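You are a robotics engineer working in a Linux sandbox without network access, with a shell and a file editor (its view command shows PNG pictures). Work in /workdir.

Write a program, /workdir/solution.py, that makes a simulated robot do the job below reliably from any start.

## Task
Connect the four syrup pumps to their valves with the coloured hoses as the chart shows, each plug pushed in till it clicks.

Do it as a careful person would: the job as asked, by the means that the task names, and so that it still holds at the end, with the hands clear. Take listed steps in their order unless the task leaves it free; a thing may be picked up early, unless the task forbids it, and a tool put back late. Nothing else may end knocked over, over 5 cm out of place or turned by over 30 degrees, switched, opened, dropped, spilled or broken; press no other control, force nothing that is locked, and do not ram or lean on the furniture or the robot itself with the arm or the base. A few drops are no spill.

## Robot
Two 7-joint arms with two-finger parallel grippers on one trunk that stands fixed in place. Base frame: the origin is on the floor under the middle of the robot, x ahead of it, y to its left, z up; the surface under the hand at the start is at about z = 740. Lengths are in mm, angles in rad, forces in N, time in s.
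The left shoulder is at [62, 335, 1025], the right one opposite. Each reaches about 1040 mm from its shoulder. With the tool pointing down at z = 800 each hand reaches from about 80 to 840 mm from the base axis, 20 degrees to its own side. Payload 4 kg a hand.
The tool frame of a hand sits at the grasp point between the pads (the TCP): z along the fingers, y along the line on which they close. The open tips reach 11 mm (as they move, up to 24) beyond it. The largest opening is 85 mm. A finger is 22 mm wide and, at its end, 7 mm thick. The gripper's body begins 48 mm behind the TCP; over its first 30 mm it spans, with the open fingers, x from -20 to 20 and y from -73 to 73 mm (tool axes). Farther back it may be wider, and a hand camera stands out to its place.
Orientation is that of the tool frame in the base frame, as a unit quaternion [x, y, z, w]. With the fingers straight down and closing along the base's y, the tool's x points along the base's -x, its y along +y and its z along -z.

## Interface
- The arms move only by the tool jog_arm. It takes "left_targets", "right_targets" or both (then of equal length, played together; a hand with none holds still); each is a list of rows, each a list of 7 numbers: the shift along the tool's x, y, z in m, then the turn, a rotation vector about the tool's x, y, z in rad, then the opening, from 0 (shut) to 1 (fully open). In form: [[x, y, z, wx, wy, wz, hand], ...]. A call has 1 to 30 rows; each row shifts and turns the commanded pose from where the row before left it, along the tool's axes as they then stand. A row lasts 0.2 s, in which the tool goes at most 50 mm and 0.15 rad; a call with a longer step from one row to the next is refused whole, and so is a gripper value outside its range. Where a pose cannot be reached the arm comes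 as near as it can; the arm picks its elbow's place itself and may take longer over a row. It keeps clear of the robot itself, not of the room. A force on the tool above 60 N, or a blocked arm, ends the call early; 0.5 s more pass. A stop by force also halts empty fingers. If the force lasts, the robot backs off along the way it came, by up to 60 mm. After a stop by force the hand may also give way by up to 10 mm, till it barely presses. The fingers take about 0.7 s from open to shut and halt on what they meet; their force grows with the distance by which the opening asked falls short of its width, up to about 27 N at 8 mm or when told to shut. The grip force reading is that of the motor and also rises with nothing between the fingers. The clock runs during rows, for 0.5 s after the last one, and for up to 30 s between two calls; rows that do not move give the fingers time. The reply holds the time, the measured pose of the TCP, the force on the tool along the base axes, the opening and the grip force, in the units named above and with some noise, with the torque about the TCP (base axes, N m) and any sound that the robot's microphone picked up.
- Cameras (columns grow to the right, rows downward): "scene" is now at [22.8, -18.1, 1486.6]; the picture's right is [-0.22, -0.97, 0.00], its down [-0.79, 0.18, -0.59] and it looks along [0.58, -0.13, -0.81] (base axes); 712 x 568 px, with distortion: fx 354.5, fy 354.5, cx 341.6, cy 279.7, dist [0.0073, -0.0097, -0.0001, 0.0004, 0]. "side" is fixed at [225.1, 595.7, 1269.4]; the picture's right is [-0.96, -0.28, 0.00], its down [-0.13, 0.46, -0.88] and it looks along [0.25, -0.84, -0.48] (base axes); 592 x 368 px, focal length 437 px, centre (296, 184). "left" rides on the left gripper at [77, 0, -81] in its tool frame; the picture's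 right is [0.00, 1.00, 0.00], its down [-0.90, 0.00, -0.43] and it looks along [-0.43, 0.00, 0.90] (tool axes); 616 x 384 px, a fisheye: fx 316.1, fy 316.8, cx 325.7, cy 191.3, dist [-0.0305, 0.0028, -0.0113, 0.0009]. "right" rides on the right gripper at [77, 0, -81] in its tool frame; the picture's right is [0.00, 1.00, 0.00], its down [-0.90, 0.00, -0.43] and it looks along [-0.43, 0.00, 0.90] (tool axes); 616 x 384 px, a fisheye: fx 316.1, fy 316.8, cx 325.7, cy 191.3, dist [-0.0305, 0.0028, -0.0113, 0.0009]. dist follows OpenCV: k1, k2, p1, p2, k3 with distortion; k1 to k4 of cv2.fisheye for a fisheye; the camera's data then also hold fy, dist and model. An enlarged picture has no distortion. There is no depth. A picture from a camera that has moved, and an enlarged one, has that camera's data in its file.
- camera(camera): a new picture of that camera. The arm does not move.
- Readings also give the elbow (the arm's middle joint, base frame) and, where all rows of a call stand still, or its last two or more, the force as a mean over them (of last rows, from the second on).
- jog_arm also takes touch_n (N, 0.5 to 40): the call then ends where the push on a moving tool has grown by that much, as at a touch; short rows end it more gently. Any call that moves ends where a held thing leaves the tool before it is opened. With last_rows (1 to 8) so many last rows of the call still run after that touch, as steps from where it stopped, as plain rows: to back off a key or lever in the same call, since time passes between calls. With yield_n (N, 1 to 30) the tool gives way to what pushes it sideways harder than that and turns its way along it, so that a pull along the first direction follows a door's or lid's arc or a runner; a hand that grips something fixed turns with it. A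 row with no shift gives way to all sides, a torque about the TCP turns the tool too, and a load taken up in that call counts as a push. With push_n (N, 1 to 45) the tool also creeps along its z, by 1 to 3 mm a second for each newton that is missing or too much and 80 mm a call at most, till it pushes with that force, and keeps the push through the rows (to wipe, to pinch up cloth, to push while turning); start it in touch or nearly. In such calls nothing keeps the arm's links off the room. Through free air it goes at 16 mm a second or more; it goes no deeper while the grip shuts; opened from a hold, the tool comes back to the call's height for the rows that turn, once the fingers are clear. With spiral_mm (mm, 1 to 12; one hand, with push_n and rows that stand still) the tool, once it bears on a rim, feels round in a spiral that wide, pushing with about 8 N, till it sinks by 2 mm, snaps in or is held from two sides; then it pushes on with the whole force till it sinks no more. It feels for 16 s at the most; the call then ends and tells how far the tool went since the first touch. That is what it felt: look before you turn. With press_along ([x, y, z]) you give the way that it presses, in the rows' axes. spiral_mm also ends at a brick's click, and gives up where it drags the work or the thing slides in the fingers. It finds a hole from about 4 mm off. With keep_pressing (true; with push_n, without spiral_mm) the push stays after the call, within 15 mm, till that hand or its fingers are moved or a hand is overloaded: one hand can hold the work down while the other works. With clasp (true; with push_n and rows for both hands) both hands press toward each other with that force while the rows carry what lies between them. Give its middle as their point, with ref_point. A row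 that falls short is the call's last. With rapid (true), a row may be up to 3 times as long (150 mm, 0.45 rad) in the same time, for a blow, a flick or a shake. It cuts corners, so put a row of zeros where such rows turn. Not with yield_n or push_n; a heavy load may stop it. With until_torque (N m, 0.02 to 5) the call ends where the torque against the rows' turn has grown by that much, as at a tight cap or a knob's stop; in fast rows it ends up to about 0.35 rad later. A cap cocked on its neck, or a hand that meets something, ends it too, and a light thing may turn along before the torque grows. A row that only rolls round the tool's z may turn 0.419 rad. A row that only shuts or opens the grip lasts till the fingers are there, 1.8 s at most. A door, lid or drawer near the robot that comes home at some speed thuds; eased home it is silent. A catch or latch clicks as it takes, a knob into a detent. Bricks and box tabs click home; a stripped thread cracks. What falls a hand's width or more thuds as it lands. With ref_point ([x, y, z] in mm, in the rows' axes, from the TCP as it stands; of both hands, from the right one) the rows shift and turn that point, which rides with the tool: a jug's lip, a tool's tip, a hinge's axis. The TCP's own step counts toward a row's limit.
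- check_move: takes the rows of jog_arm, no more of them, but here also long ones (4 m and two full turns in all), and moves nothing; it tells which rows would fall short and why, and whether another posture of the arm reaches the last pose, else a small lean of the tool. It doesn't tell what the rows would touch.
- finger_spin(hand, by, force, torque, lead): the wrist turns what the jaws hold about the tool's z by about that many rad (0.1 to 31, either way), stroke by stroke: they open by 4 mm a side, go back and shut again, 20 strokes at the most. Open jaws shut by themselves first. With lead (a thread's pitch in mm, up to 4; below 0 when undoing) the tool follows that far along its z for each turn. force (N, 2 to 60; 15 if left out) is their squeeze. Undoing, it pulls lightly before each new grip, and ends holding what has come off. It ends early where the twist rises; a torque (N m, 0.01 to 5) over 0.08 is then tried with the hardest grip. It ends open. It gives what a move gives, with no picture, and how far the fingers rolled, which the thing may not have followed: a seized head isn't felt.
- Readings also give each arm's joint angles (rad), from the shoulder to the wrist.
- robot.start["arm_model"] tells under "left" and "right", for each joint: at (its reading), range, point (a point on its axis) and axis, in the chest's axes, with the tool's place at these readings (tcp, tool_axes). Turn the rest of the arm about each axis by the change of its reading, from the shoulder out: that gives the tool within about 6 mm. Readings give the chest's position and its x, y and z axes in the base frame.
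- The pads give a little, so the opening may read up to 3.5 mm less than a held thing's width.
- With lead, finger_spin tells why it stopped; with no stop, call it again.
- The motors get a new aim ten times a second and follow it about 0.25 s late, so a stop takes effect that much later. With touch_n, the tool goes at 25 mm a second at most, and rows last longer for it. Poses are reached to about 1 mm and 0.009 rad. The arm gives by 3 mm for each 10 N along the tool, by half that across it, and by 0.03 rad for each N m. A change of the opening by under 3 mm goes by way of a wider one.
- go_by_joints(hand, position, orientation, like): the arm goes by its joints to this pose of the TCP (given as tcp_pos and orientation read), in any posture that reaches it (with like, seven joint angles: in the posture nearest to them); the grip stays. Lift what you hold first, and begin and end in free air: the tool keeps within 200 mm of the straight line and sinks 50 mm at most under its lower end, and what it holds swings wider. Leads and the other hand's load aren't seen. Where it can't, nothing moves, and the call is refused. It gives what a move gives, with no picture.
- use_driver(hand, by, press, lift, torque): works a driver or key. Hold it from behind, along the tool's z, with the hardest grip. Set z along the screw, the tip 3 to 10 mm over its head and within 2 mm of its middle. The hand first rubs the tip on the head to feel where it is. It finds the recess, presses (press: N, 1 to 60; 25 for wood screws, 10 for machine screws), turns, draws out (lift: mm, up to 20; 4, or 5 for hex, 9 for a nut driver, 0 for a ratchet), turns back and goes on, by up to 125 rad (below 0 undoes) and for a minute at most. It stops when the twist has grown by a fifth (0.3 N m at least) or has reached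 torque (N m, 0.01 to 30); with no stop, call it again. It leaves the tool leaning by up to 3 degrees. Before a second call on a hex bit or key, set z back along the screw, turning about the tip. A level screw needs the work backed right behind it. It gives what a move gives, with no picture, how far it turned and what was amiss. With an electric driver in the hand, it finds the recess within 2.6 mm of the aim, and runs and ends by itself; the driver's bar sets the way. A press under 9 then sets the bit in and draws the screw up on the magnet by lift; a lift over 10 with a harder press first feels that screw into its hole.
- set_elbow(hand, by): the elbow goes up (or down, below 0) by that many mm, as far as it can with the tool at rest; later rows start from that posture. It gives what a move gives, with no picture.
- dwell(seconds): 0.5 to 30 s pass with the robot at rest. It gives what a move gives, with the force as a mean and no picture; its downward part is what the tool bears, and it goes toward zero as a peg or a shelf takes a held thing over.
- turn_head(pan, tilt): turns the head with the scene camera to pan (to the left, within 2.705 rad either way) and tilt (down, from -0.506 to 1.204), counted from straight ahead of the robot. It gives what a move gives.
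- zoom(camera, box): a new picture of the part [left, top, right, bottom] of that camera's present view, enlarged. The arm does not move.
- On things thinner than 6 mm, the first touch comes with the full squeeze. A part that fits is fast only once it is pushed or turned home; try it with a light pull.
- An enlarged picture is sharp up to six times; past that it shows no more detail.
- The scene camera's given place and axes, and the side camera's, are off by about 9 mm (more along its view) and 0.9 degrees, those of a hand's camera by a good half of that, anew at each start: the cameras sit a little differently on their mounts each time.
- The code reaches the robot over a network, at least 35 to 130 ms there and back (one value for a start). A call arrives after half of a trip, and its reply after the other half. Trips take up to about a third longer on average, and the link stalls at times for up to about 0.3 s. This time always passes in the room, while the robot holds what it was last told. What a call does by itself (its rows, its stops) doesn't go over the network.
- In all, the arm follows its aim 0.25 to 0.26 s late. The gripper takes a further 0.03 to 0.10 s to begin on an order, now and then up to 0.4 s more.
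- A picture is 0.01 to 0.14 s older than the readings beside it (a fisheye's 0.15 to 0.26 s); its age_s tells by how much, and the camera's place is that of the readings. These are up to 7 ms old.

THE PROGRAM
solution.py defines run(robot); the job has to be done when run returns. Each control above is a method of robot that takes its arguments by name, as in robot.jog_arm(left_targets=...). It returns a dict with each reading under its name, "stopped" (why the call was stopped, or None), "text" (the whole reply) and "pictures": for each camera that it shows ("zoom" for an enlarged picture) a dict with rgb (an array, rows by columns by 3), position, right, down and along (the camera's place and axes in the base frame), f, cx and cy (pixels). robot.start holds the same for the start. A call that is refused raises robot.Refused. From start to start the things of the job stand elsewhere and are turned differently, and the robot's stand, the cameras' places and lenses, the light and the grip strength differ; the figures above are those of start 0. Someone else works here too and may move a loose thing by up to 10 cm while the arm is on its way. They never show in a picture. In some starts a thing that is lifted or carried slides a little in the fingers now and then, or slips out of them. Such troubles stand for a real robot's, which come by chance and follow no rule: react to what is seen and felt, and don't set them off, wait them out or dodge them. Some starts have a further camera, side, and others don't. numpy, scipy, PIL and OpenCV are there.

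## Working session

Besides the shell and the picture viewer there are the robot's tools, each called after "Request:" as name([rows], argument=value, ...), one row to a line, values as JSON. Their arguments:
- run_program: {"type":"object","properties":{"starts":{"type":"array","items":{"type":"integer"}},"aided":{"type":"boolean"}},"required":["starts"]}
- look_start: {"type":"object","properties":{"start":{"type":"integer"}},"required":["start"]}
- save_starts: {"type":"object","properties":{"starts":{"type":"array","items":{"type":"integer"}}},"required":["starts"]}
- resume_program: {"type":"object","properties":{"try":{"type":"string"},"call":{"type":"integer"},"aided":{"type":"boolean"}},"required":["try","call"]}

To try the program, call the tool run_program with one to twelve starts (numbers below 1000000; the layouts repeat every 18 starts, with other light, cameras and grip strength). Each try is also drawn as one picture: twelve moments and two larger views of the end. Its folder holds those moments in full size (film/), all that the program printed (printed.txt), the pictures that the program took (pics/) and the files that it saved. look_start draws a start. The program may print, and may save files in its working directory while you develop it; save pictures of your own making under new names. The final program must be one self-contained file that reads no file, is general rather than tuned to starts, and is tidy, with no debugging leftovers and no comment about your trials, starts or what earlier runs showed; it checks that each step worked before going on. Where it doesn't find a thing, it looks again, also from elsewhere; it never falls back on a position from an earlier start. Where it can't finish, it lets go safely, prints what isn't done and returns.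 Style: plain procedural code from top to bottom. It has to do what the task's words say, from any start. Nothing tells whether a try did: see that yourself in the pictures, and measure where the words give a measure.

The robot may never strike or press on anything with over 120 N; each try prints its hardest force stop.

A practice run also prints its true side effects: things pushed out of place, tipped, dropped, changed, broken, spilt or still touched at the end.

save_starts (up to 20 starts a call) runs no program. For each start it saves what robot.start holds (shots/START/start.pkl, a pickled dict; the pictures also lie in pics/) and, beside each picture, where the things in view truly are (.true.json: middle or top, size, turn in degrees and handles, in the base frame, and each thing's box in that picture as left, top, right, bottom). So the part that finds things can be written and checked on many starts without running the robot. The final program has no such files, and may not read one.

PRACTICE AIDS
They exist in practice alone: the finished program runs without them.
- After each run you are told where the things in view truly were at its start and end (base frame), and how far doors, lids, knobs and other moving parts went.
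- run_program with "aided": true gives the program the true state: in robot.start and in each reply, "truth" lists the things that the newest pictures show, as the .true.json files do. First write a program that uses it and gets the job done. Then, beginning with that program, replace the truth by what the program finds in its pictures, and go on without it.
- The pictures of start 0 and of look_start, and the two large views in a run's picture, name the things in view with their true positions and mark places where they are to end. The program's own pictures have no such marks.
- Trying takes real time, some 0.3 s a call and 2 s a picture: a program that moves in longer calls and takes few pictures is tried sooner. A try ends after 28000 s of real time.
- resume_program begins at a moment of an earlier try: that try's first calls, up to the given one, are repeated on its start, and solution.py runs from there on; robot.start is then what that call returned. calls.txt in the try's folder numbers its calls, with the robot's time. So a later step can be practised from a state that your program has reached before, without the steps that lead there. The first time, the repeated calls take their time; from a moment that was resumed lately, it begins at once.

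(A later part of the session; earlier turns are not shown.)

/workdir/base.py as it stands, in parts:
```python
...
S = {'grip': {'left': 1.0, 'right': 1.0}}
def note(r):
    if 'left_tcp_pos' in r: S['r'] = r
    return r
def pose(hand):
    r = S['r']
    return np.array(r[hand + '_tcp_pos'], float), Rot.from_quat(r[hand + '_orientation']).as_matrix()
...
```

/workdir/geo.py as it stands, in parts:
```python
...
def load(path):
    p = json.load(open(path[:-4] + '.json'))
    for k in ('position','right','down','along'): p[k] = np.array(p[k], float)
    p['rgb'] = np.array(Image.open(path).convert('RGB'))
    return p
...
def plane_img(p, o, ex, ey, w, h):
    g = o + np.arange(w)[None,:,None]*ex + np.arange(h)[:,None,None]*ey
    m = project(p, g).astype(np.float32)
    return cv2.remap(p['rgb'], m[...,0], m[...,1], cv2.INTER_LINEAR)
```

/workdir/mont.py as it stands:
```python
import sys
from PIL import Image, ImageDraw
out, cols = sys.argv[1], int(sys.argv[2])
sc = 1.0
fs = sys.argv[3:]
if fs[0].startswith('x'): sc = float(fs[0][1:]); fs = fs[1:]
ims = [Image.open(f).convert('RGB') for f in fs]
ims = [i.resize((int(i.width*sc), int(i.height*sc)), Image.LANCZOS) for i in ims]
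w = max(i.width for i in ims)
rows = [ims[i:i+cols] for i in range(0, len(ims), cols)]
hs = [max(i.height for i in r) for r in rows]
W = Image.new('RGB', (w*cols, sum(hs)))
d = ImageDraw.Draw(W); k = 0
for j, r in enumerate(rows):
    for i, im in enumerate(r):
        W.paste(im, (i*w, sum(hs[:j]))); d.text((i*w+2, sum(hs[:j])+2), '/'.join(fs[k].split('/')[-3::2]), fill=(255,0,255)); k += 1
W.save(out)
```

```bash
cd /workdir; head -24 runs/004_start0/printed.txt; ls runs/004_start0/pics/;  python3 mont.py v/a.png 2 x0.7 $(ls runs/004_start0/pics/*zoom.png | tail -n 2)
```

```text
left [608.3, -11.7, 800.1] F [-0.9, -0.5, -0.5] M [-0.13, -0.02, 0.12] None [] []
left [609.2, -11.2, 801.1] F [-0.5, 0.9, -0.3] M [0.11, 0.02, 0.06] None [] []
left [612.3, -10.5, 801.2] F [-0.3, 0.3, -0.8] M [0.03, -0.01, 0.11] None [] []
left [612.8, -10.5, 801.1] F [-2.5, 1.1, 0.1] M [0.03, 0.01, 0.11] None [] []
left [613.5, -10.1, 801.0] F [-3.5, 1.5, 1.0] M [0.02, 0.05, 0.13] None [] []
left [614.6, -10.3, 801.3] F [-4.2, 2.5, 1.5] M [0.02, 0.03, 0.14] None [] []
left [616.4, -10.1, 801.1] F [-2.8, 0.5, -1.0] M [0.01, 0.07, 0.12] None [] []
left [618.0, -10.3, 801.2] F [-2.8, 2.6, -0.3] M [0.05, 0.05, 0.16] None [] []
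left [618.7, -10.3, 801.1] F [-4.8, 2.6, 1.0] M [0.05, 0.03, 0.19] None [] []
left [619.1, -10.3, 801.2] F [-8.0, 3.0, 2.0] M [0.06, 0.05, 0.18] None [] []
left [619.4, -10.3, 801.2] F [-8.7, 4.5, 3.5] M [0.05, 0.05, 0.18] None [] []
left [620.4, -10.4, 801.2] F [-11.0, 3.2, 4.0] M [0.07, 0.05, 0.18] None [] []
left [621.3, -10.2, 801.3] F [-12.9, 5.1, 4.2] M [0.05, 0.12, 0.25] None [] []
left [621.4, -10.2, 801.4] F [-13.4, 5.0, 3.0] M [0.09, 0.13, 0.2] None [] []
left [624.6, -10.2, 801.2] F [-10.3, 3.9, 0.9] M [0.02, 0.0, 0.15] None ['heard: snap'] [('heard', 'snap')]
left [624.7, -10.2, 801.2] F [-11.9, 4.6, 2.8] M [0.07, 0.03, 0.21] None [] []
left [624.7, -10.2, 801.2] F [-14.0, 5.1, 2.8] M [0.04, -0.02, 0.17] None [] []
left [624.7, -10.2, 801.2] F [-18.5, 7.0, 4.9] M [0.02, -0.25, 0.23] None [] []
left [624.8, -10.2, 801.1] F [-24.0, 8.4, 5.9] M [0.01, -0.32, 0.21] None [] []
left [624.8, -10.2, 801.1] F [-25.9, 9.3, 5.6] M [-0.09, -0.4, 0.28] None [] []
left [624.9, -10.2, 801.0] F [-32.2, 12.3, 6.9] M [-0.4, -1.2, 0.44] None [] []
left [624.8, -10.2, 801.0] F [-26.5, 10.9, 5.2] M [-0.32, -1.17, 0.32] None [] []
left [624.8, -10.2, 801.0] F [-24.9, 8.1, 6.3] M [-0.06, -0.48, 0.28] None [] []
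left [624.8, -10.1, 801.0] F [-19.9, 6.6, 6.0] M [-0.12, -0.52, 0.22] None [] []
028_zoom.json
028_zoom.png
056_zoom.json
056_zoom.png
085_zoom.json
085_zoom.png
```

View /workdir/v/a.png

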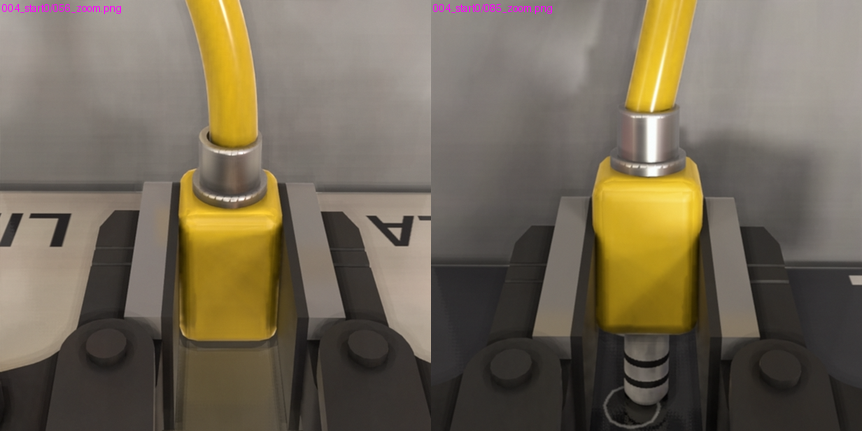

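```bash
cd /workdir; cat >> base.py <<'EOF'
def step(robot, hand, d, rest=2, n=1, **kw):
    p, R = pose(hand)
    g = S['grip'][hand]
    r = note(robot.jog_arm(**{hand + '_targets': [[*(R.T @ np.array(d) / 1000 / n).tolist(), 0, 0, 0, g]] * n + [[0]*6+[g]]*rest}, **kw))
    extra = [l for l in r['text'].split('\n') if not l.startswith(('left_', 'right_', 'clock', 'chest', 'head', 'left joints', 'right joints'))]
    print(r['clock'], hand, r[hand+'_tcp_pos'], 'F', r[hand+'_wrist_force'], 'M', r[hand+'_moment'], r[hand+'_grip_width'], r['stopped'], extra, [k for k in r if not k.startswith(('left_', 'right_', 'clock', 'chest', 'head', 'text', 'pict', 'stopped', 'left j', 'right j'))])
    return r
EOF
cat base.py > solution.py; cat >> solution.py <<'EOF'
def run(robot):
    S['grip'].update(left=0, right=0)
    note(robot.dwell(seconds=0.5))
    for hand, d in (('left', [6, 3, -1]), ('right', [4, 1, 0])):
        step(robot, hand, d)
        step(robot, hand, [0,0,0], rest=2, push_n=20, spiral_mm=5, press_along=[-1, 0, 0])
        step(robot, hand, [0,0,0])
        robot.zoom(camera=hand, box=[240, 150, 410, 320])
        for i in range(14):
            r = step(robot, hand, [-2, 0, 0])
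EOF
```

```text
(no output)
```

Request:
resume_program(try="003_start0", call=24)

```text
start 0: the program ran to its end; ended at 78 s after 37 calls; force stops 0; side effects: sy tonic hose a is still touched; sy tonic hose b is still touched; picture: runs/005_start0/film.png
truly, at the start (base frame, mm): brown hose middle [480.0, -94.0, 745.0]; brown plug middle [515.0, 163.0, 749.0], turned -8.0 degrees; brown plug middle [445.0, -350.0, 749.0], turned 172.0 degrees; yellow hose middle [550.0, -146.0, 745.0]; yellow plug middle [566.0, 113.0, 749.0], turned -3.0 degrees; yellow plug middle [535.0, -404.0, 749.0], turned 177.0 degrees; green hose middle [391.0, -211.0, 745.0]; green plug middle [385.0, 48.0, 749.0], turned 1.0 degrees; green plug middle [396.0, -470.0, 749.0], turned -179.0 degrees; red hose middle [508.0, -207.0, 745.0]; red plug middle [528.0, 51.0, 749.0], turned -5.0 degrees; red plug middle [487.0, -465.0, 749.0], turned 175.0 degrees
truly, at the end (base frame, mm): brown hose middle [480.0, -94.0, 745.0]; brown plug middle [515.0, 163.0, 749.0], turned -8.0 degrees; brown plug middle [445.0, -350.0, 749.0], turned 172.0 degrees; yellow hose middle [503.0, -196.0, 773.0]; yellow plug middle [605.0, -10.0, 785.0], turned -90.0 degrees; yellow plug middle [606.0, -370.0, 784.0], turned -90.0 degrees; green hose middle [391.0, -211.0, 745.0]; green plug middle [385.0, 48.0, 749.0], turned 1.0 degrees; green plug middle [396.0, -470.0, 749.0], turned -179.0 degrees; red hose middle [508.0, -207.0, 745.0]; red plug middle [528.0, 51.0, 749.0], turned -5.0 degrees; red plug middle [487.0, -465.0, 749.0], turned 175.0 degrees; hose chart middle [868.0, -181.0, 873.0], turned -89.0 degrees; scrap tray middle [600.0, 300.0, 754.0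], turned -90.0 degrees
e [] []
46.4 left [606.7, -10.9, 800.8] F [0.0, -1.3, -0.8] M [-0.14, -0.02, 0.18] 18.1 None [] []
47.6 left [604.3, -10.5, 800.5] F [0.0, -0.7, 0.8] M [0.08, 0.01, 0.05] 18.1 None [] []
48.8 left [603.2, -11.5, 801.3] F [0.5, -2.4, 0.2] M [-0.17, 0.01, 0.12] 18.1 None [] []
50.0 left [601.6, -11.2, 802.2] F [0.3, -1.4, -0.6] M [-0.11, 0.01, 0.14] 18.1 None [] []
51.3 left [599.0, -11.7, 801.8] F [-0.1, -0.3, 0.0] M [0.07, 0.0, 0.05] 18.1 None [] []
52.5 left [596.9, -11.2, 801.9] F [0.2, -0.4, 0.5] M [0.01, 0.0, 0.07] 18.1 None [] []
53.7 right [602.3, -366.7, 800.1] F [0.3, 0.3, -0.5] M [0.0, -0.01, -0.07] 17.9 None [] []
59.9 right [624.3, -370.0, 802.0] F [-2.5, -0.4, 1.8] M [0.06, -0.04, -0.09] 17.9 stopped in row 3 (right hand): it sank and bears again, or is held from two sides; the commanded pose is now the measured one ['the right tool went since the first touch: [15.4, -3.2, 2.3]', 'heard: snap', 'stopped in row 3 (right hand): it sank and bears again, or is held from two sides; the commanded pose is now the measured one'] ['the right tool went since the first touch', 'heard']
61.1 right [624.3, -370.0, 802.0] F [-1.1, -0.1, 0.7] M [0.02, 0.02, -0.11] 17.9 None [] []
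62.5 right [624.2, -370.0, 802.0] F [2.2, 1.1, -0.7] M [0.02, -0.07, -0.09] 17.9 None [] []
63.7 right [624.2, -370.0, 801.9] F [6.0, 0.2, -1.6] M [0.0, -0.04, -0.06] 17.9 None [] []
64.9 right [623.4, -370.2, 801.9] F [9.7, 1.4, -3.4] M [0.04, -0.09, -0.03] 17.9 None [] []
66.1 right [621.1, -369.8, 802.1] F [9.3, 1.9, -3.4] M [0.04, -0.08, -0.07] 17.9 None [] []
67.3 right [615.9, -369.7, 802.4] F [3.4, -1.5, -2.2] M [-0.04, -0.01, -0.12] 17.9 None [] []
68.5 right [612.8, -369.7, 802.2] F [-0.3, -1.3, 0.5] M [-0.03, 0.0, -0.13] 17.9 None ['heard: pop'] ['heard']
69.7 right [610.6, -369.0, 802.1] F [-0.8, 0.0, -0.3] M [0.0, 0.03, -0.12] 17.9 None [] []
71.0 right [608.9, -369.6, 802.2] F [-0.3, 1.7, -1.0] M [0.02, -0.01, -0.05] 17.9 None [] []
72.2 right [607.4, -370.2, 802.6] F [0.0, -0.4, -1.5] M [0.0, 0.0, -0.04] 17.9 None [] []
73.4 right [605.4, -369.9, 802.6] F [-0.9, 0.9, -0.1] M [0.04, -0.01, -0.1] 17.9 None [] []
74.6 right [603.4, -368.8, 802.1] F [-0.9, -0.2, 0.2] M [0.02, -0.01, -0.07] 17.9 None [] []
75.8 right [601.1, -369.2, 801.6] F [-1.0, 0.4, -1.2] M [0.0, 0.0, -0.09] 17.9 None [] []
77.0 right [599.1, -369.8, 801.6] F [-0.2, -0.1, -0.3] M [0.02, 0.0, -0.06] 17.9 None [] []
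78.2 right [597.0, -370.1, 801.4] F [-0.8, 1.2, -0.4] M [0.01, 0.03, -0.1] 17.9 None [] []
```

```bash
cd /workdir; head -12 runs/005_start0/printed.txt
```

```text
30.5 left [606.3, -8.4, 799.1] F [0.2, -1.0, -1.1] M [-0.11, -0.02, 0.11] 18.1 None [] []
34.2 left [624.4, -10.9, 801.5] F [-2.3, -1.5, -0.1] M [0.01, 0.02, 0.06] 18.1 stopped in row 3 (left hand): it sank and bears again, or is held from two sides; the commanded pose is now the measured one ['the left tool went since the first touch: [9.5, -0.9, 0.4]', 'heard: snap', 'stopped in row 3 (left hand): it sank and bears again, or is held from two sides; the commanded pose is now the measured one'] ['the left tool went since the first touch', 'heard']
35.4 left [624.4, -10.9, 801.5] F [-0.6, -0.4, 0.3] M [0.02, -0.04, 0.07] 18.1 None [] []
36.7 left [624.4, -10.9, 801.5] F [2.3, -1.3, -1.5] M [0.02, -0.05, 0.03] 18.1 None [] []
37.9 left [624.3, -10.8, 801.4] F [5.9, -2.3, -1.6] M [-0.04, -0.04, 0.04] 18.1 None [] []
39.1 left [623.5, -10.8, 801.4] F [10.6, -3.7, -3.5] M [-0.1, -0.09, -0.01] 18.1 None [] []
40.4 left [622.8, -10.8, 801.3] F [10.1, -3.7, -3.8] M [-0.07, -0.08, 0.0] 18.1 None [] []
41.6 left [615.7, -10.5, 801.5] F [2.9, -2.1, -0.4] M [-0.03, -0.06, 0.02] 18.1 None [] []
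42.8 left [613.4, -10.8, 801.5] F [0.9, -1.6, 0.1] M [-0.04, 0.0, 0.04] 18.1 None ['heard: pop'] ['heard']
44.0 left [611.9, -11.2, 801.4] F [-0.2, 1.4, -0.3] M [0.01, 0.02, 0.18] 18.1 None [] []
45.2 left [609.1, -11.4, 801.3] F [-0.4, 0.2, 0.2] M [0.03, 0.02, 0.1] 18.1 None [] []
46.4 left [606.7, -10.9, 800.8] F [0.0, -1.3, -0.8] M [-0.14, -0.02, 0.18] 18.1 None [] []
```

```bash
cd /workdir; cat > t1.py <<'EOF'
from geo import *
import pickle
out=[]
for i in range(18):
    s=pickle.load(open(f'shots/{i}/start.pkl','rb'))
    L,R=s['pictures']['left'],s['pictures']['right']
    ym=(L['position'][1]+R['position'][1])/2
    o=np.array([800,450,745.]); ex=np.array([0,-2.,0]); ey=np.array([-2.,0,0])
    a,b=[plane_img(p,o,ex,ey,510,290) for p in (L,R)]
    k=int((450-ym)/2); a[:,k:]=b[:,k:]
    a=a.copy()
    for x in range(300,800,100): cv2.line(a,(0,(800-x)//2),(12,(800-x)//2),(255,0,255)); cv2.putText(a,str(x),(14,(800-x)//2+4),0,0.35,(255,0,255))
    cv2.putText(a,str(i),(470,280),0,0.7,(255,0,255),2)
    out.append(a)
Image.fromarray(np.vstack([np.hstack(out[j*4:j*4+4]) if j<4 else np.hstack(out[16:]+[out[0]*0]*2) for j in range(5)])).save('v/a.png')
EOF
python3 t1.py
```

```text
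(no output)
```

View /workdir/v/a.png

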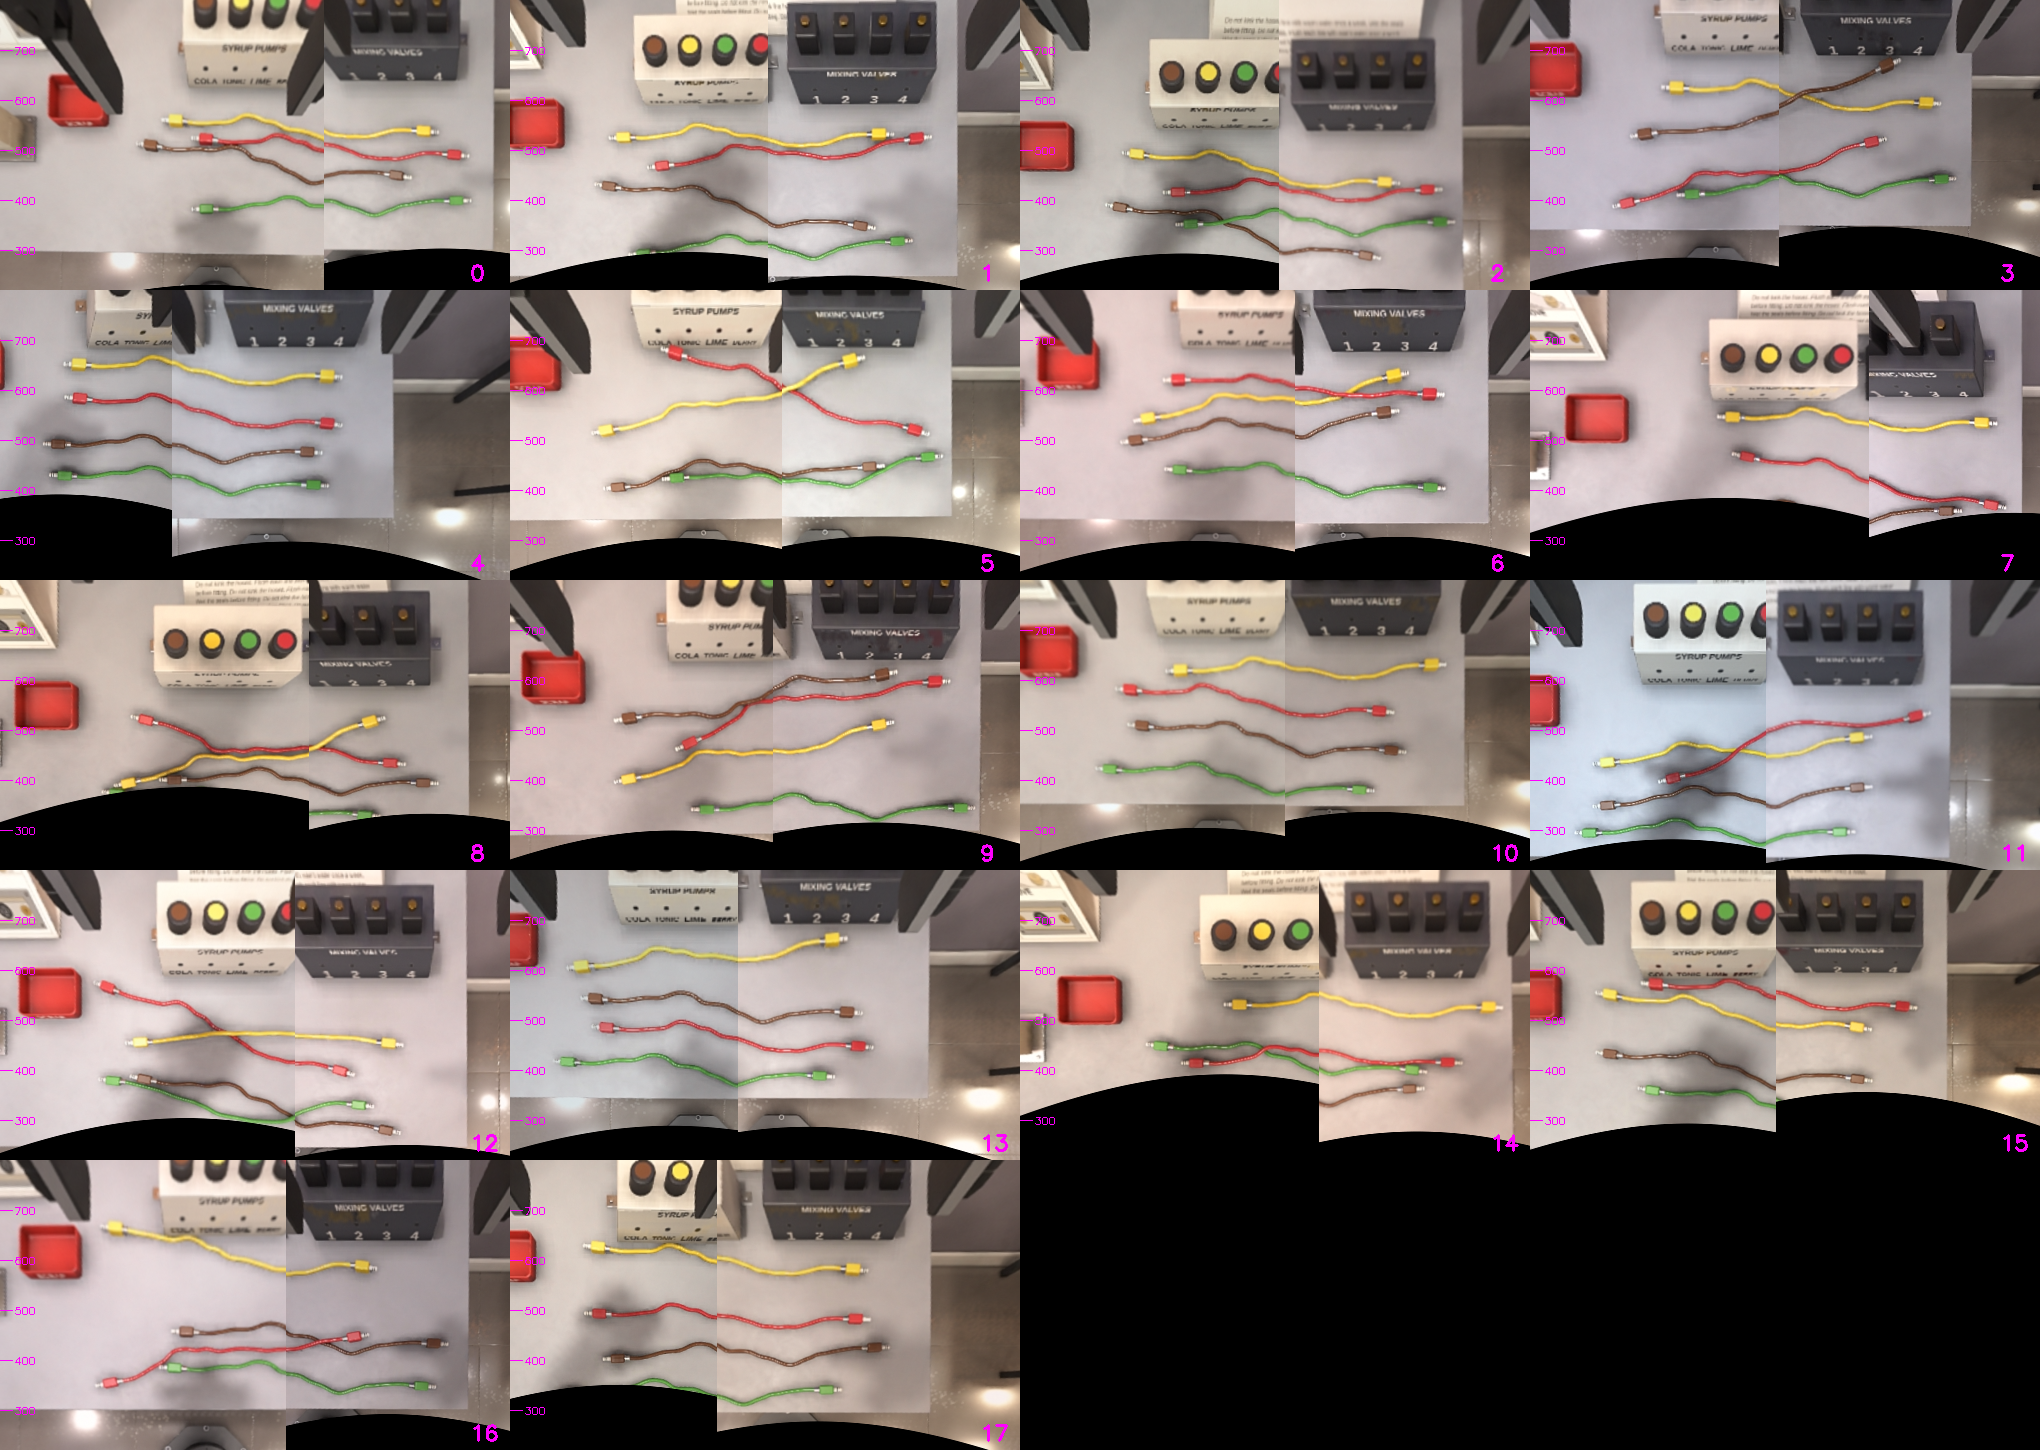

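```bash
cd /workdir; cat > t2.py <<'EOF'
from geo import *
import pickle
P='runs/002_start0/pics/'
a,b,c=[load(P+n+'.png') for n in ['002_left','005_left','010_right']]
s=pickle.load(open('shots/0/start.pkl','rb'))
L,R=s['pictures']['left'],s['pictures']['right']
ims=[]
for p in (b,c):
    im=plane_img(p,np.array([640,100,860.]),np.array([0,-.4,0]),np.array([0,0,-.4]),1450,320).copy(); ims.append(im)
for p in (L,R,b):
    im=plane_img(p,np.array([760,100,840.]),np.array([0,-.4,0]),np.array([-.4,0,0]),1450,330).copy(); ims.append(im)
Image.fromarray(np.vstack(ims)).save('v/a.png')
EOF
python3 t2.py
```

```text
(no output)
```

View /workdir/v/a.png

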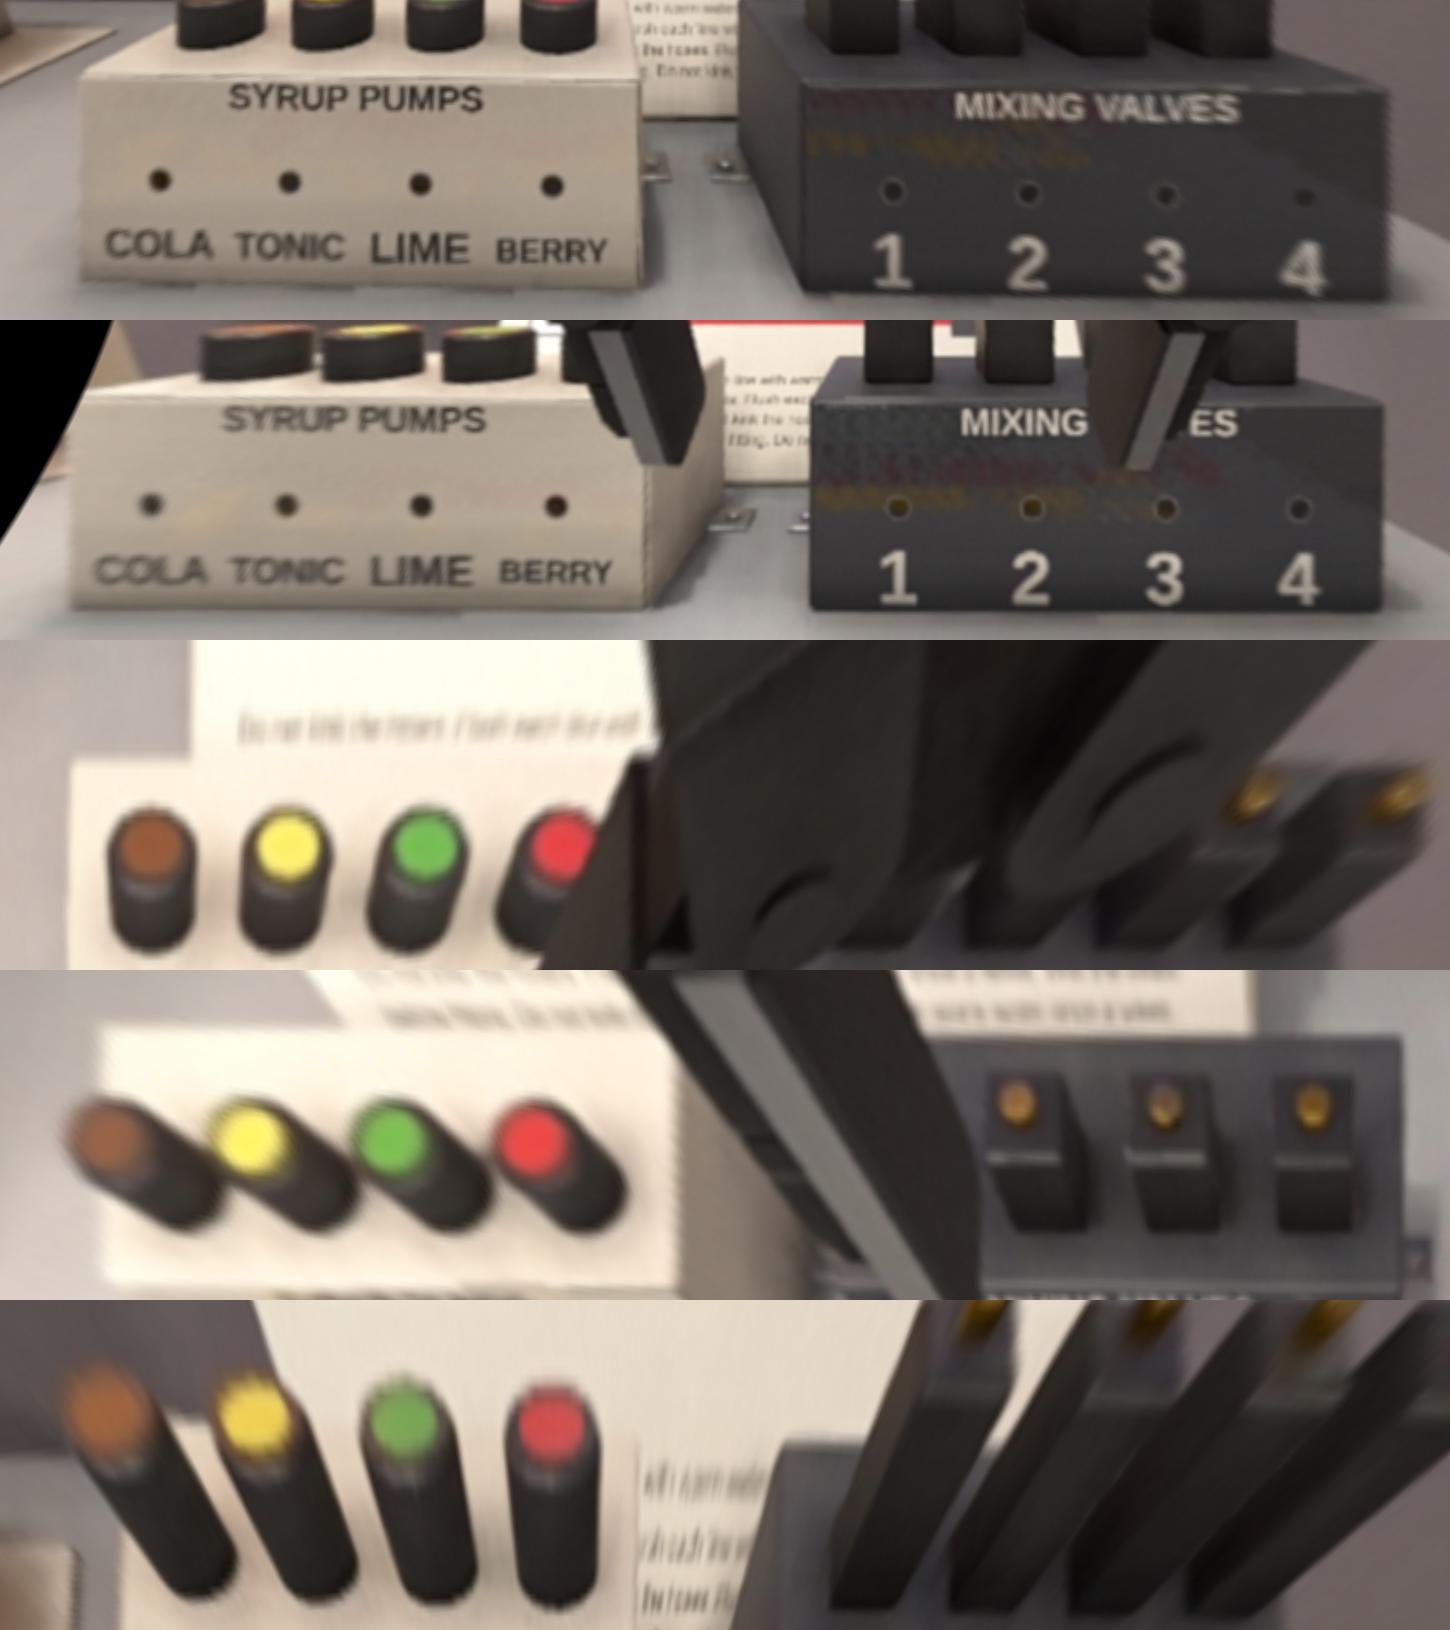

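Request:
save_starts(starts=[100,101,102,103,104,105,106,107,108,109,110,111,112,113,114,115,116,117,118,119])

```text
shots/100: start.pkl, pics/000_scene.true.json, pics/000_right.true.json, pics/000_left.true.json, pics/000_side.true.json
shots/101: start.pkl, pics/000_scene.true.json, pics/000_right.true.json, pics/000_left.true.json, pics/000_side.true.json
shots/102: start.pkl, pics/000_scene.true.json, pics/000_right.true.json, pics/000_left.true.json, pics/000_side.true.json
shots/103: start.pkl, pics/000_scene.true.json, pics/000_right.true.json, pics/000_left.true.json, pics/000_side.true.json
shots/104: start.pkl, pics/000_scene.true.json, pics/000_right.true.json, pics/000_left.true.json, pics/000_side.true.json
shots/105: start.pkl, pics/000_scene.true.json, pics/000_right.true.json, pics/000_left.true.json, pics/000_side.true.json
shots/106: start.pkl, pics/000_scene.true.json, pics/000_right.true.json, pics/000_left.true.json, pics/000_side.true.json
shots/107: start.pkl, pics/000_scene.true.json, pics/000_right.true.json, pics/000_left.true.json, pics/000_side.true.json
shots/108: start.pkl, pics/000_scene.true.json, pics/000_right.true.json, pics/000_left.true.json, pics/000_side.true.json
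shots/109: start.pkl, pics/000_scene.true.json, pics/000_right.true.json, pics/000_left.true.json, pics/000_side.true.json
shots/110: start.pkl, pics/000_scene.true.json, pics/000_right.true.json, pics/000_left.true.json, pics/000_side.true.json
shots/111: start.pkl, pics/000_scene.true.json, pics/000_right.true.json, pics/000_left.true.json, pics/000_side.true.json
shots/112: start.pkl, pics/000_scene.true.json, pics/000_right.true.json, pics/000_left.true.json, pics/000_side.true.json
shots/113: start.pkl, pics/000_scene.true.json, pics/000_right.true.json, pics/000_left.true.json, pics/000_side.true.json
shots/114: start.pkl, pics/000_scene.true.json, pics/000_right.true.json, pics/000_left.true.json, pics/000_side.true.json
shots/115: start.pkl, pics/000_scene.true.json, pics/000_right.true.json, pics/000_left.true.json, pics/000_side.true.json
shots/116: start.pkl, pics/000_scene.true.json, pics/000_right.true.json, pics/000_left.true.json, pics/000_side.true.json
shots/117: start.pkl, pics/000_scene.true.json, pics/000_right.true.json, pics/000_left.true.json, pics/000_side.true.json
shots/118: start.pkl, pics/000_scene.true.json, pics/000_right.true.json, pics/000_left.true.json, pics/000_side.true.json
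shots/119: start.pkl, pics/000_scene.true.json, pics/000_right.true.json, pics/000_left.true.json, pics/000_side.true.json
```

Request:
save_starts(starts=[200,201,202,203,204,205,206,207,208,209,210,211,212,213,214,215,216,217,218,219])

```text
shots/200: start.pkl, pics/000_scene.true.json, pics/000_right.true.json, pics/000_left.true.json, pics/000_side.true.json
shots/201: start.pkl, pics/000_scene.true.json, pics/000_right.true.json, pics/000_left.true.json, pics/000_side.true.json
shots/202: start.pkl, pics/000_scene.true.json, pics/000_right.true.json, pics/000_left.true.json, pics/000_side.true.json
shots/203: start.pkl, pics/000_scene.true.json, pics/000_right.true.json, pics/000_left.true.json, pics/000_side.true.json
shots/204: start.pkl, pics/000_scene.true.json, pics/000_right.true.json, pics/000_left.true.json, pics/000_side.true.json
shots/205: start.pkl, pics/000_scene.true.json, pics/000_right.true.json, pics/000_left.true.json, pics/000_side.true.json
shots/206: start.pkl, pics/000_scene.true.json, pics/000_right.true.json, pics/000_left.true.json, pics/000_side.true.json
shots/207: start.pkl, pics/000_scene.true.json, pics/000_right.true.json, pics/000_left.true.json, pics/000_side.true.json
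shots/208: start.pkl, pics/000_scene.true.json, pics/000_right.true.json, pics/000_left.true.json, pics/000_side.true.json
shots/209: start.pkl, pics/000_scene.true.json, pics/000_right.true.json, pics/000_left.true.json, pics/000_side.true.json
shots/210: start.pkl, pics/000_scene.true.json, pics/000_right.true.json, pics/000_left.true.json, pics/000_side.true.json
shots/211: start.pkl, pics/000_scene.true.json, pics/000_right.true.json, pics/000_left.true.json, pics/000_side.true.json
shots/212: start.pkl, pics/000_scene.true.json, pics/000_right.true.json, pics/000_left.true.json, pics/000_side.true.json
shots/213: start.pkl, pics/000_scene.true.json, pics/000_right.true.json, pics/000_left.true.json, pics/000_side.true.json
shots/214: start.pkl, pics/000_scene.true.json, pics/000_right.true.json, pics/000_left.true.json, pics/000_side.true.json
shots/215: start.pkl, pics/000_scene.true.json, pics/000_right.true.json, pics/000_left.true.json, pics/000_side.true.json
shots/216: start.pkl, pics/000_scene.true.json, pics/000_right.true.json, pics/000_left.true.json, pics/000_side.true.json
shots/217: start.pkl, pics/000_scene.true.json, pics/000_right.true.json, pics/000_left.true.json, pics/000_side.true.json
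shots/218: start.pkl, pics/000_scene.true.json, pics/000_right.true.json, pics/000_left.true.json, pics/000_side.true.json
shots/219: start.pkl, pics/000_scene.true.json, pics/000_right.true.json, pics/000_left.true.json, pics/000_side.true.json
```

```bash
cd /workdir; cat > t3.py <<'EOF'
from geo import *
import pickle,glob,os
st={c:[] for c in ('brown','yellow','green','red')}; tb=[]; cams=set()
for i in sorted(map(int,os.listdir('shots'))):
    s=pickle.load(open(f'shots/{i}/start.pkl','rb'))
    if i>=100:
        th=json.load(open(f'shots/{i}/pics/000_scene.true.json'))['things']
        print(i,i%18,[t['centre'][:2] for t in th if t['name']=='green plug'],list(s['pictures']),s['left_tcp_pos'], s['right_joint angles'][6], s['left_joint angles'][6])
    for h in ('left','right'):
        p=s['pictures'][h]; cams.add((p['f'],p['cx'],p['cy'],p['rgb'].shape,tuple(p['dist'])))
        y=p['position'][1]
        t=plane_img(p,np.array([560,min(y+200,300),740.]),np.array([0,-2.,0]),np.array([-2.,0,0]),100,60).reshape(-1,3)
        ref=np.median(t[t.sum(1)>100],0); tb.append(ref)
        for t in json.load(open(f'shots/{i}/pics/000_{h}.true.json'))['things']:
            if t['name'].endswith('plug'):
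                c=t['name'].split()[0]; X=np.array(t['centre'])
                if abs(X[1]-y)>250: continue
                im=plane_img(p,X+[12,20,8],np.array([0,-1.,0]),np.array([-1.,0,0]),40,24)
                hsv=cv2.cvtColor((im/ref*ref.mean()/255).astype(np.float32),cv2.COLOR_RGB2HSV).reshape(-1,3)
                k=np.argsort(-hsv[:,1])[20:200]; hh=(hsv[k,0]+60)%360-60
                st[c].append([np.median(hh),np.median(hsv[k,1]),np.median(hsv[k,2])*255/ref.mean()])
print(cams); tb=np.array(tb); print(tb.min(0),tb.max(0),np.percentile(tb/tb.mean(1,keepdims=True),[0,100],axis=0))
for c,v in st.items(): print(c,len(v),'\n',np.percentile(v,[0,3,50,97,100],axis=0).T)
EOF
python3 t3.py
```

```text
100 10 [[417.0, 283.0], [379.0, -234.0]] ['scene', 'right', 'left', 'side'] [367.9, 77.7, 1136.2] 2.489 2.466
101 11 [[295.0, 341.0], [299.0, -178.0]] ['scene', 'right', 'left', 'side'] [416.8, 194.1, 1104.4] 2.574 2.637
102 12 [[380.0, 237.0], [331.0, -279.0]] ['scene', 'right', 'left', 'side'] [448.7, 100.9, 1089.1] 2.482 2.473
103 13 [[417.0, 339.0], [389.0, -178.0]] ['scene', 'right', 'left', 'side'] [423.1, 180.1, 1105.2] 2.417 2.438
104 14 [[464.0, 175.0], [400.0, -339.0]] ['scene', 'right', 'left', 'side'] [454.6, 70.2, 1052.8] -2.63 2.445
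105 15 [[366.0, 219.0], [286.0, -293.0]] ['scene', 'right', 'left', 'side'] [420.6, 186.1, 1095.3] 2.466 2.662
106 16 [[377.0, 119.0], [344.0, -398.0]] ['scene', 'right', 'left', 'side'] [440.9, 130.0, 1061.0] 2.491 2.524
107 17 [[332.0, 331.0], [342.0, -187.0]] ['scene', 'right', 'left', 'side'] [434.2, 151.5, 1068.1] 2.606 2.429
108 0 [[385.0, 48.0], [396.0, -470.0]] ['scene', 'right', 'left', 'side'] [541.9, 39.7, 1094.4] 2.41 2.525
109 1 [[290.0, 194.0], [317.0, -323.0]] ['scene', 'right', 'left', 'side'] [431.3, 159.0, 1054.1] 2.314 2.501
110 2 [[350.0, 121.0], [355.0, -397.0]] ['scene', 'right', 'left', 'side'] [446.8, 108.1, 1116.2] 2.431 2.491
111 3 [[414.0, 137.0], [441.0, -380.0]] ['scene', 'right', 'left', 'side'] [437.7, 140.7, 1052.1] 2.438 2.552
112 4 [[437.0, 334.0], [411.0, -183.0]] ['scene', 'right', 'left', 'side'] [405.2, 217.2, 1118.5] 2.426 2.676
113 5 [[428.0, 122.0], [466.0, -395.0]] ['scene', 'right', 'left', 'side'] [450.9, 90.7, 1072.5] 2.499 2.471
114 6 [[446.0, 141.0], [417.0, -377.0]] ['scene', 'right', 'left', 'side'] [451.1, 88.5, 1102.5] 2.433 2.48
115 7 [[295.0, 128.0], [321.0, -389.0]] ['scene', 'right', 'left', 'side'] [375.0, 31.5, 1123.6] -2.499 2.384
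116 8 [[382.0, 224.0], [334.0, -291.0]] ['scene', 'right', 'left', 'side'] [455.8, 60.3, 1135.9] 2.484 2.466
117 9 [[346.0, 66.0], [344.0, -452.0]] ['scene', 'right', 'left', 'side'] [454.8, 68.0, 1098.3] -2.423 2.445
118 10 [[417.0, 283.0], [379.0, -233.0]] ['scene', 'right', 'left', 'side'] [427.9, 168.7, 1132.4] 2.482 2.637
119 11 [[295.0, 341.0], [299.0, -178.0]] ['scene', 'right', 'left', 'side'] [487.7, 240.1, 1036.7] 2.576 2.398
200 2 [[350.0, 121.0], [355.0, -397.0]] ['scene', 'right', 'left', 'side'] [438.0, 139.9, 1074.4] 2.536 2.531
201 3 [[414.0, 137.0], [441.0, -380.0]] ['scene', 'right', 'left', 'side'] [432.1, 157.7, 1103.5] 2.496 2.597
202 4 [[437.0, 334.0], [411.0, -183.0]] ['scene', 'right', 'left', 'side'] [456.8, 294.2, 1107.3] 2.498 2.997
203 5 [[428.0, 122.0], [466.0, -395.0]] ['scene', 'right', 'left', 'side'] [447.6, 105.4, 1072.6] 2.438 2.478
204 6 [[446.0, 141.0], [417.0, -377.0]] ['scene', 'right', 'left', 'side'] [456.1, 59.2, 1136.1] 2.475 2.429
205 7 [[294.0, 128.0], [322.0, -389.0]] ['scene', 'right', 'left', 'side'] [376.0, -4.0, 1099.7] -2.578 2.325
206 8 [[382.0, 224.0], [333.0, -292.0]] ['scene', 'right', 'left', 'side'] [538.6, 71.8, 1065.1] -2.686 2.485
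207 9 [[346.0, 66.0], [344.0, -452.0]] ['scene', 'right', 'left', 'side'] [370.6, 64.8, 1129.2] -2.705 2.416
208 10 [[417.0, 283.0], [379.0, -233.0]] ['scene', 'right', 'left', 'side'] [425.7, 173.8, 1062.7] 2.456 2.564
209 11 [[296.0, 340.0], [298.0, -178.0]] ['scene', 'right', 'left', 'side'] [419.8, 187.8, 1106.8] 2.512 2.658
210 12 [[380.0, 237.0], [331.0, -279.0]] ['scene', 'right', 'left', 'side'] [542.1, 37.9, 1087.5] -2.536 2.513
211 13 [[417.0, 339.0], [389.0, -178.0]] ['scene', 'right', 'left', 'side'] [424.0, 178.0, 1082.4] 2.534 2.625
212 14 [[464.0, 175.0], [400.0, -339.0]] ['scene', 'right', 'left', 'side'] [455.0, 67.2, 1102.6] -2.424 2.449
213 15 [[366.0, 219.0], [286.0, -293.0]] ['scene', 'right', 'left', 'side'] [440.3, 132.5, 1104.1] 2.506 2.522
214 16 [[377.0, 119.0], [343.0, -398.0]] ['scene', 'right', 'left', 'side'] [448.7, 99.9, 1097.0] -2.735 2.489
215 17 [[332.0, 331.0], [342.0, -187.0]] ['scene', 'right', 'left', 'side'] [418.2, 191.2, 1106.6] 2.505 2.695
216 0 [[385.0, 48.0], [396.0, -470.0]] ['scene', 'right', 'left', 'side'] [454.3, 70.7, 1046.3] -2.628 2.449
217 1 [[290.0, 194.0], [317.0, -323.0]] ['scene', 'right', 'left', 'side'] [439.1, 136.6, 1094.7] 2.398 2.536
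218 2 [[350.0, 121.0], [355.0, -397.0]] ['scene', 'right', 'left', 'side'] [439.7, 135.0, 1126.2] -2.702 2.545
219 3 [[414.0, 137.0], [441.0, -380.0]] ['scene', 'right', 'left', 'side'] [440.7, 131.2, 1044.9] 2.334 2.447
{(316.1, 325.7, 191.3, (384, 616, 3), (np.float64(-0.0305), np.float64(0.0028), np.float64(-0.0113), np.float64(0.0009)))}
[140. 136. 135.] [255. 255. 255.] [[0.91 0.96 0.89]
 [1.12 1.01 1.1 ]]
brown 116 
 [[  0.     0.    21.32  36.64 101.94]
 [  0.     0.     0.38   0.55   0.64]
 [  0.     0.     0.71   0.82   0.96]]
yellow 116 
 [[47.6  48.02 54.26 66.35 72.44]
 [ 0.22  0.3   0.59  0.78  0.79]
 [ 0.91  0.99  1.21  1.43  1.54]]
green 116 
 [[  0.     0.   106.05 109.73 111.83]
 [  0.     0.     0.44   0.57   0.58]
 [  0.     0.     0.87   1.1    1.12]]
red 116 
 [[-3.3  -2.66 -1.25  0.5   0.93]
 [ 0.32  0.41  0.62  0.72  0.73]
 [ 0.69  0.79  1.06  1.22  1.28]]
```

```bash
cd /workdir; cat > t4.py <<'EOF'
from geo import *
import pickle,glob,os
L=[]
for i in sorted(map(int,os.listdir('shots'))):
    s=pickle.load(open(f'shots/{i}/start.pkl','rb'))
    for h in ('left','right'):
        p=s['pictures'][h]; y=p['position'][1]
        t=plane_img(p,np.array([560,min(y+200,300),740.]),np.array([0,-2.,0]),np.array([-2.,0,0]),100,60).reshape(-1,3)
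        ref=np.median(t[t.sum(1)>100],0); g=cv2.cvtColor(p['rgb'],cv2.COLOR_RGB2GRAY).astype(float)
        L.append((ref.mean(),ref[0]/ref[2],np.percentile(np.abs(cv2.Laplacian(g,cv2.CV_64F)),99),i,h))
print([int(l[0]) for l in sorted(L)])
sel=sorted(L)[-3:]+sorted(L)[:1]+[min(L,key=lambda l:l[1]),max(L,key=lambda l:l[1]),min(L,key=lambda l:l[2]),max(L,key=lambda l:l[2])]
os.system('python3 mont.py v/a.png 4 x0.7 '+' '.join(f'shots/{l[3]}/pics/000_{l[4]}.png' for l in sel))
EOF
python3 t4.py
```

```text
[138, 142, 150, 150, 152, 153, 158, 159, 161, 161, 163, 165, 165, 167, 167, 169, 170, 171, 172, 172, 173, 175, 175, 176, 176, 176, 176, 177, 178, 178, 179, 180, 180, 180, 181, 182, 182, 183, 184, 184, 185, 186, 186, 187, 187, 188, 188, 189, 189, 189, 190, 191, 191, 192, 192, 192, 192, 193, 194, 194, 194, 195, 195, 195, 197, 199, 199, 199, 199, 200, 200, 201, 201, 201, 202, 203, 203, 203, 203, 204, 204, 206, 206, 207, 207, 208, 209, 209, 210, 212, 212, 213, 213, 213, 213, 215, 217, 217, 217, 217, 217, 220, 220, 224, 224, 229, 230, 232, 234, 234, 234, 234, 234, 250, 255, 255]
```

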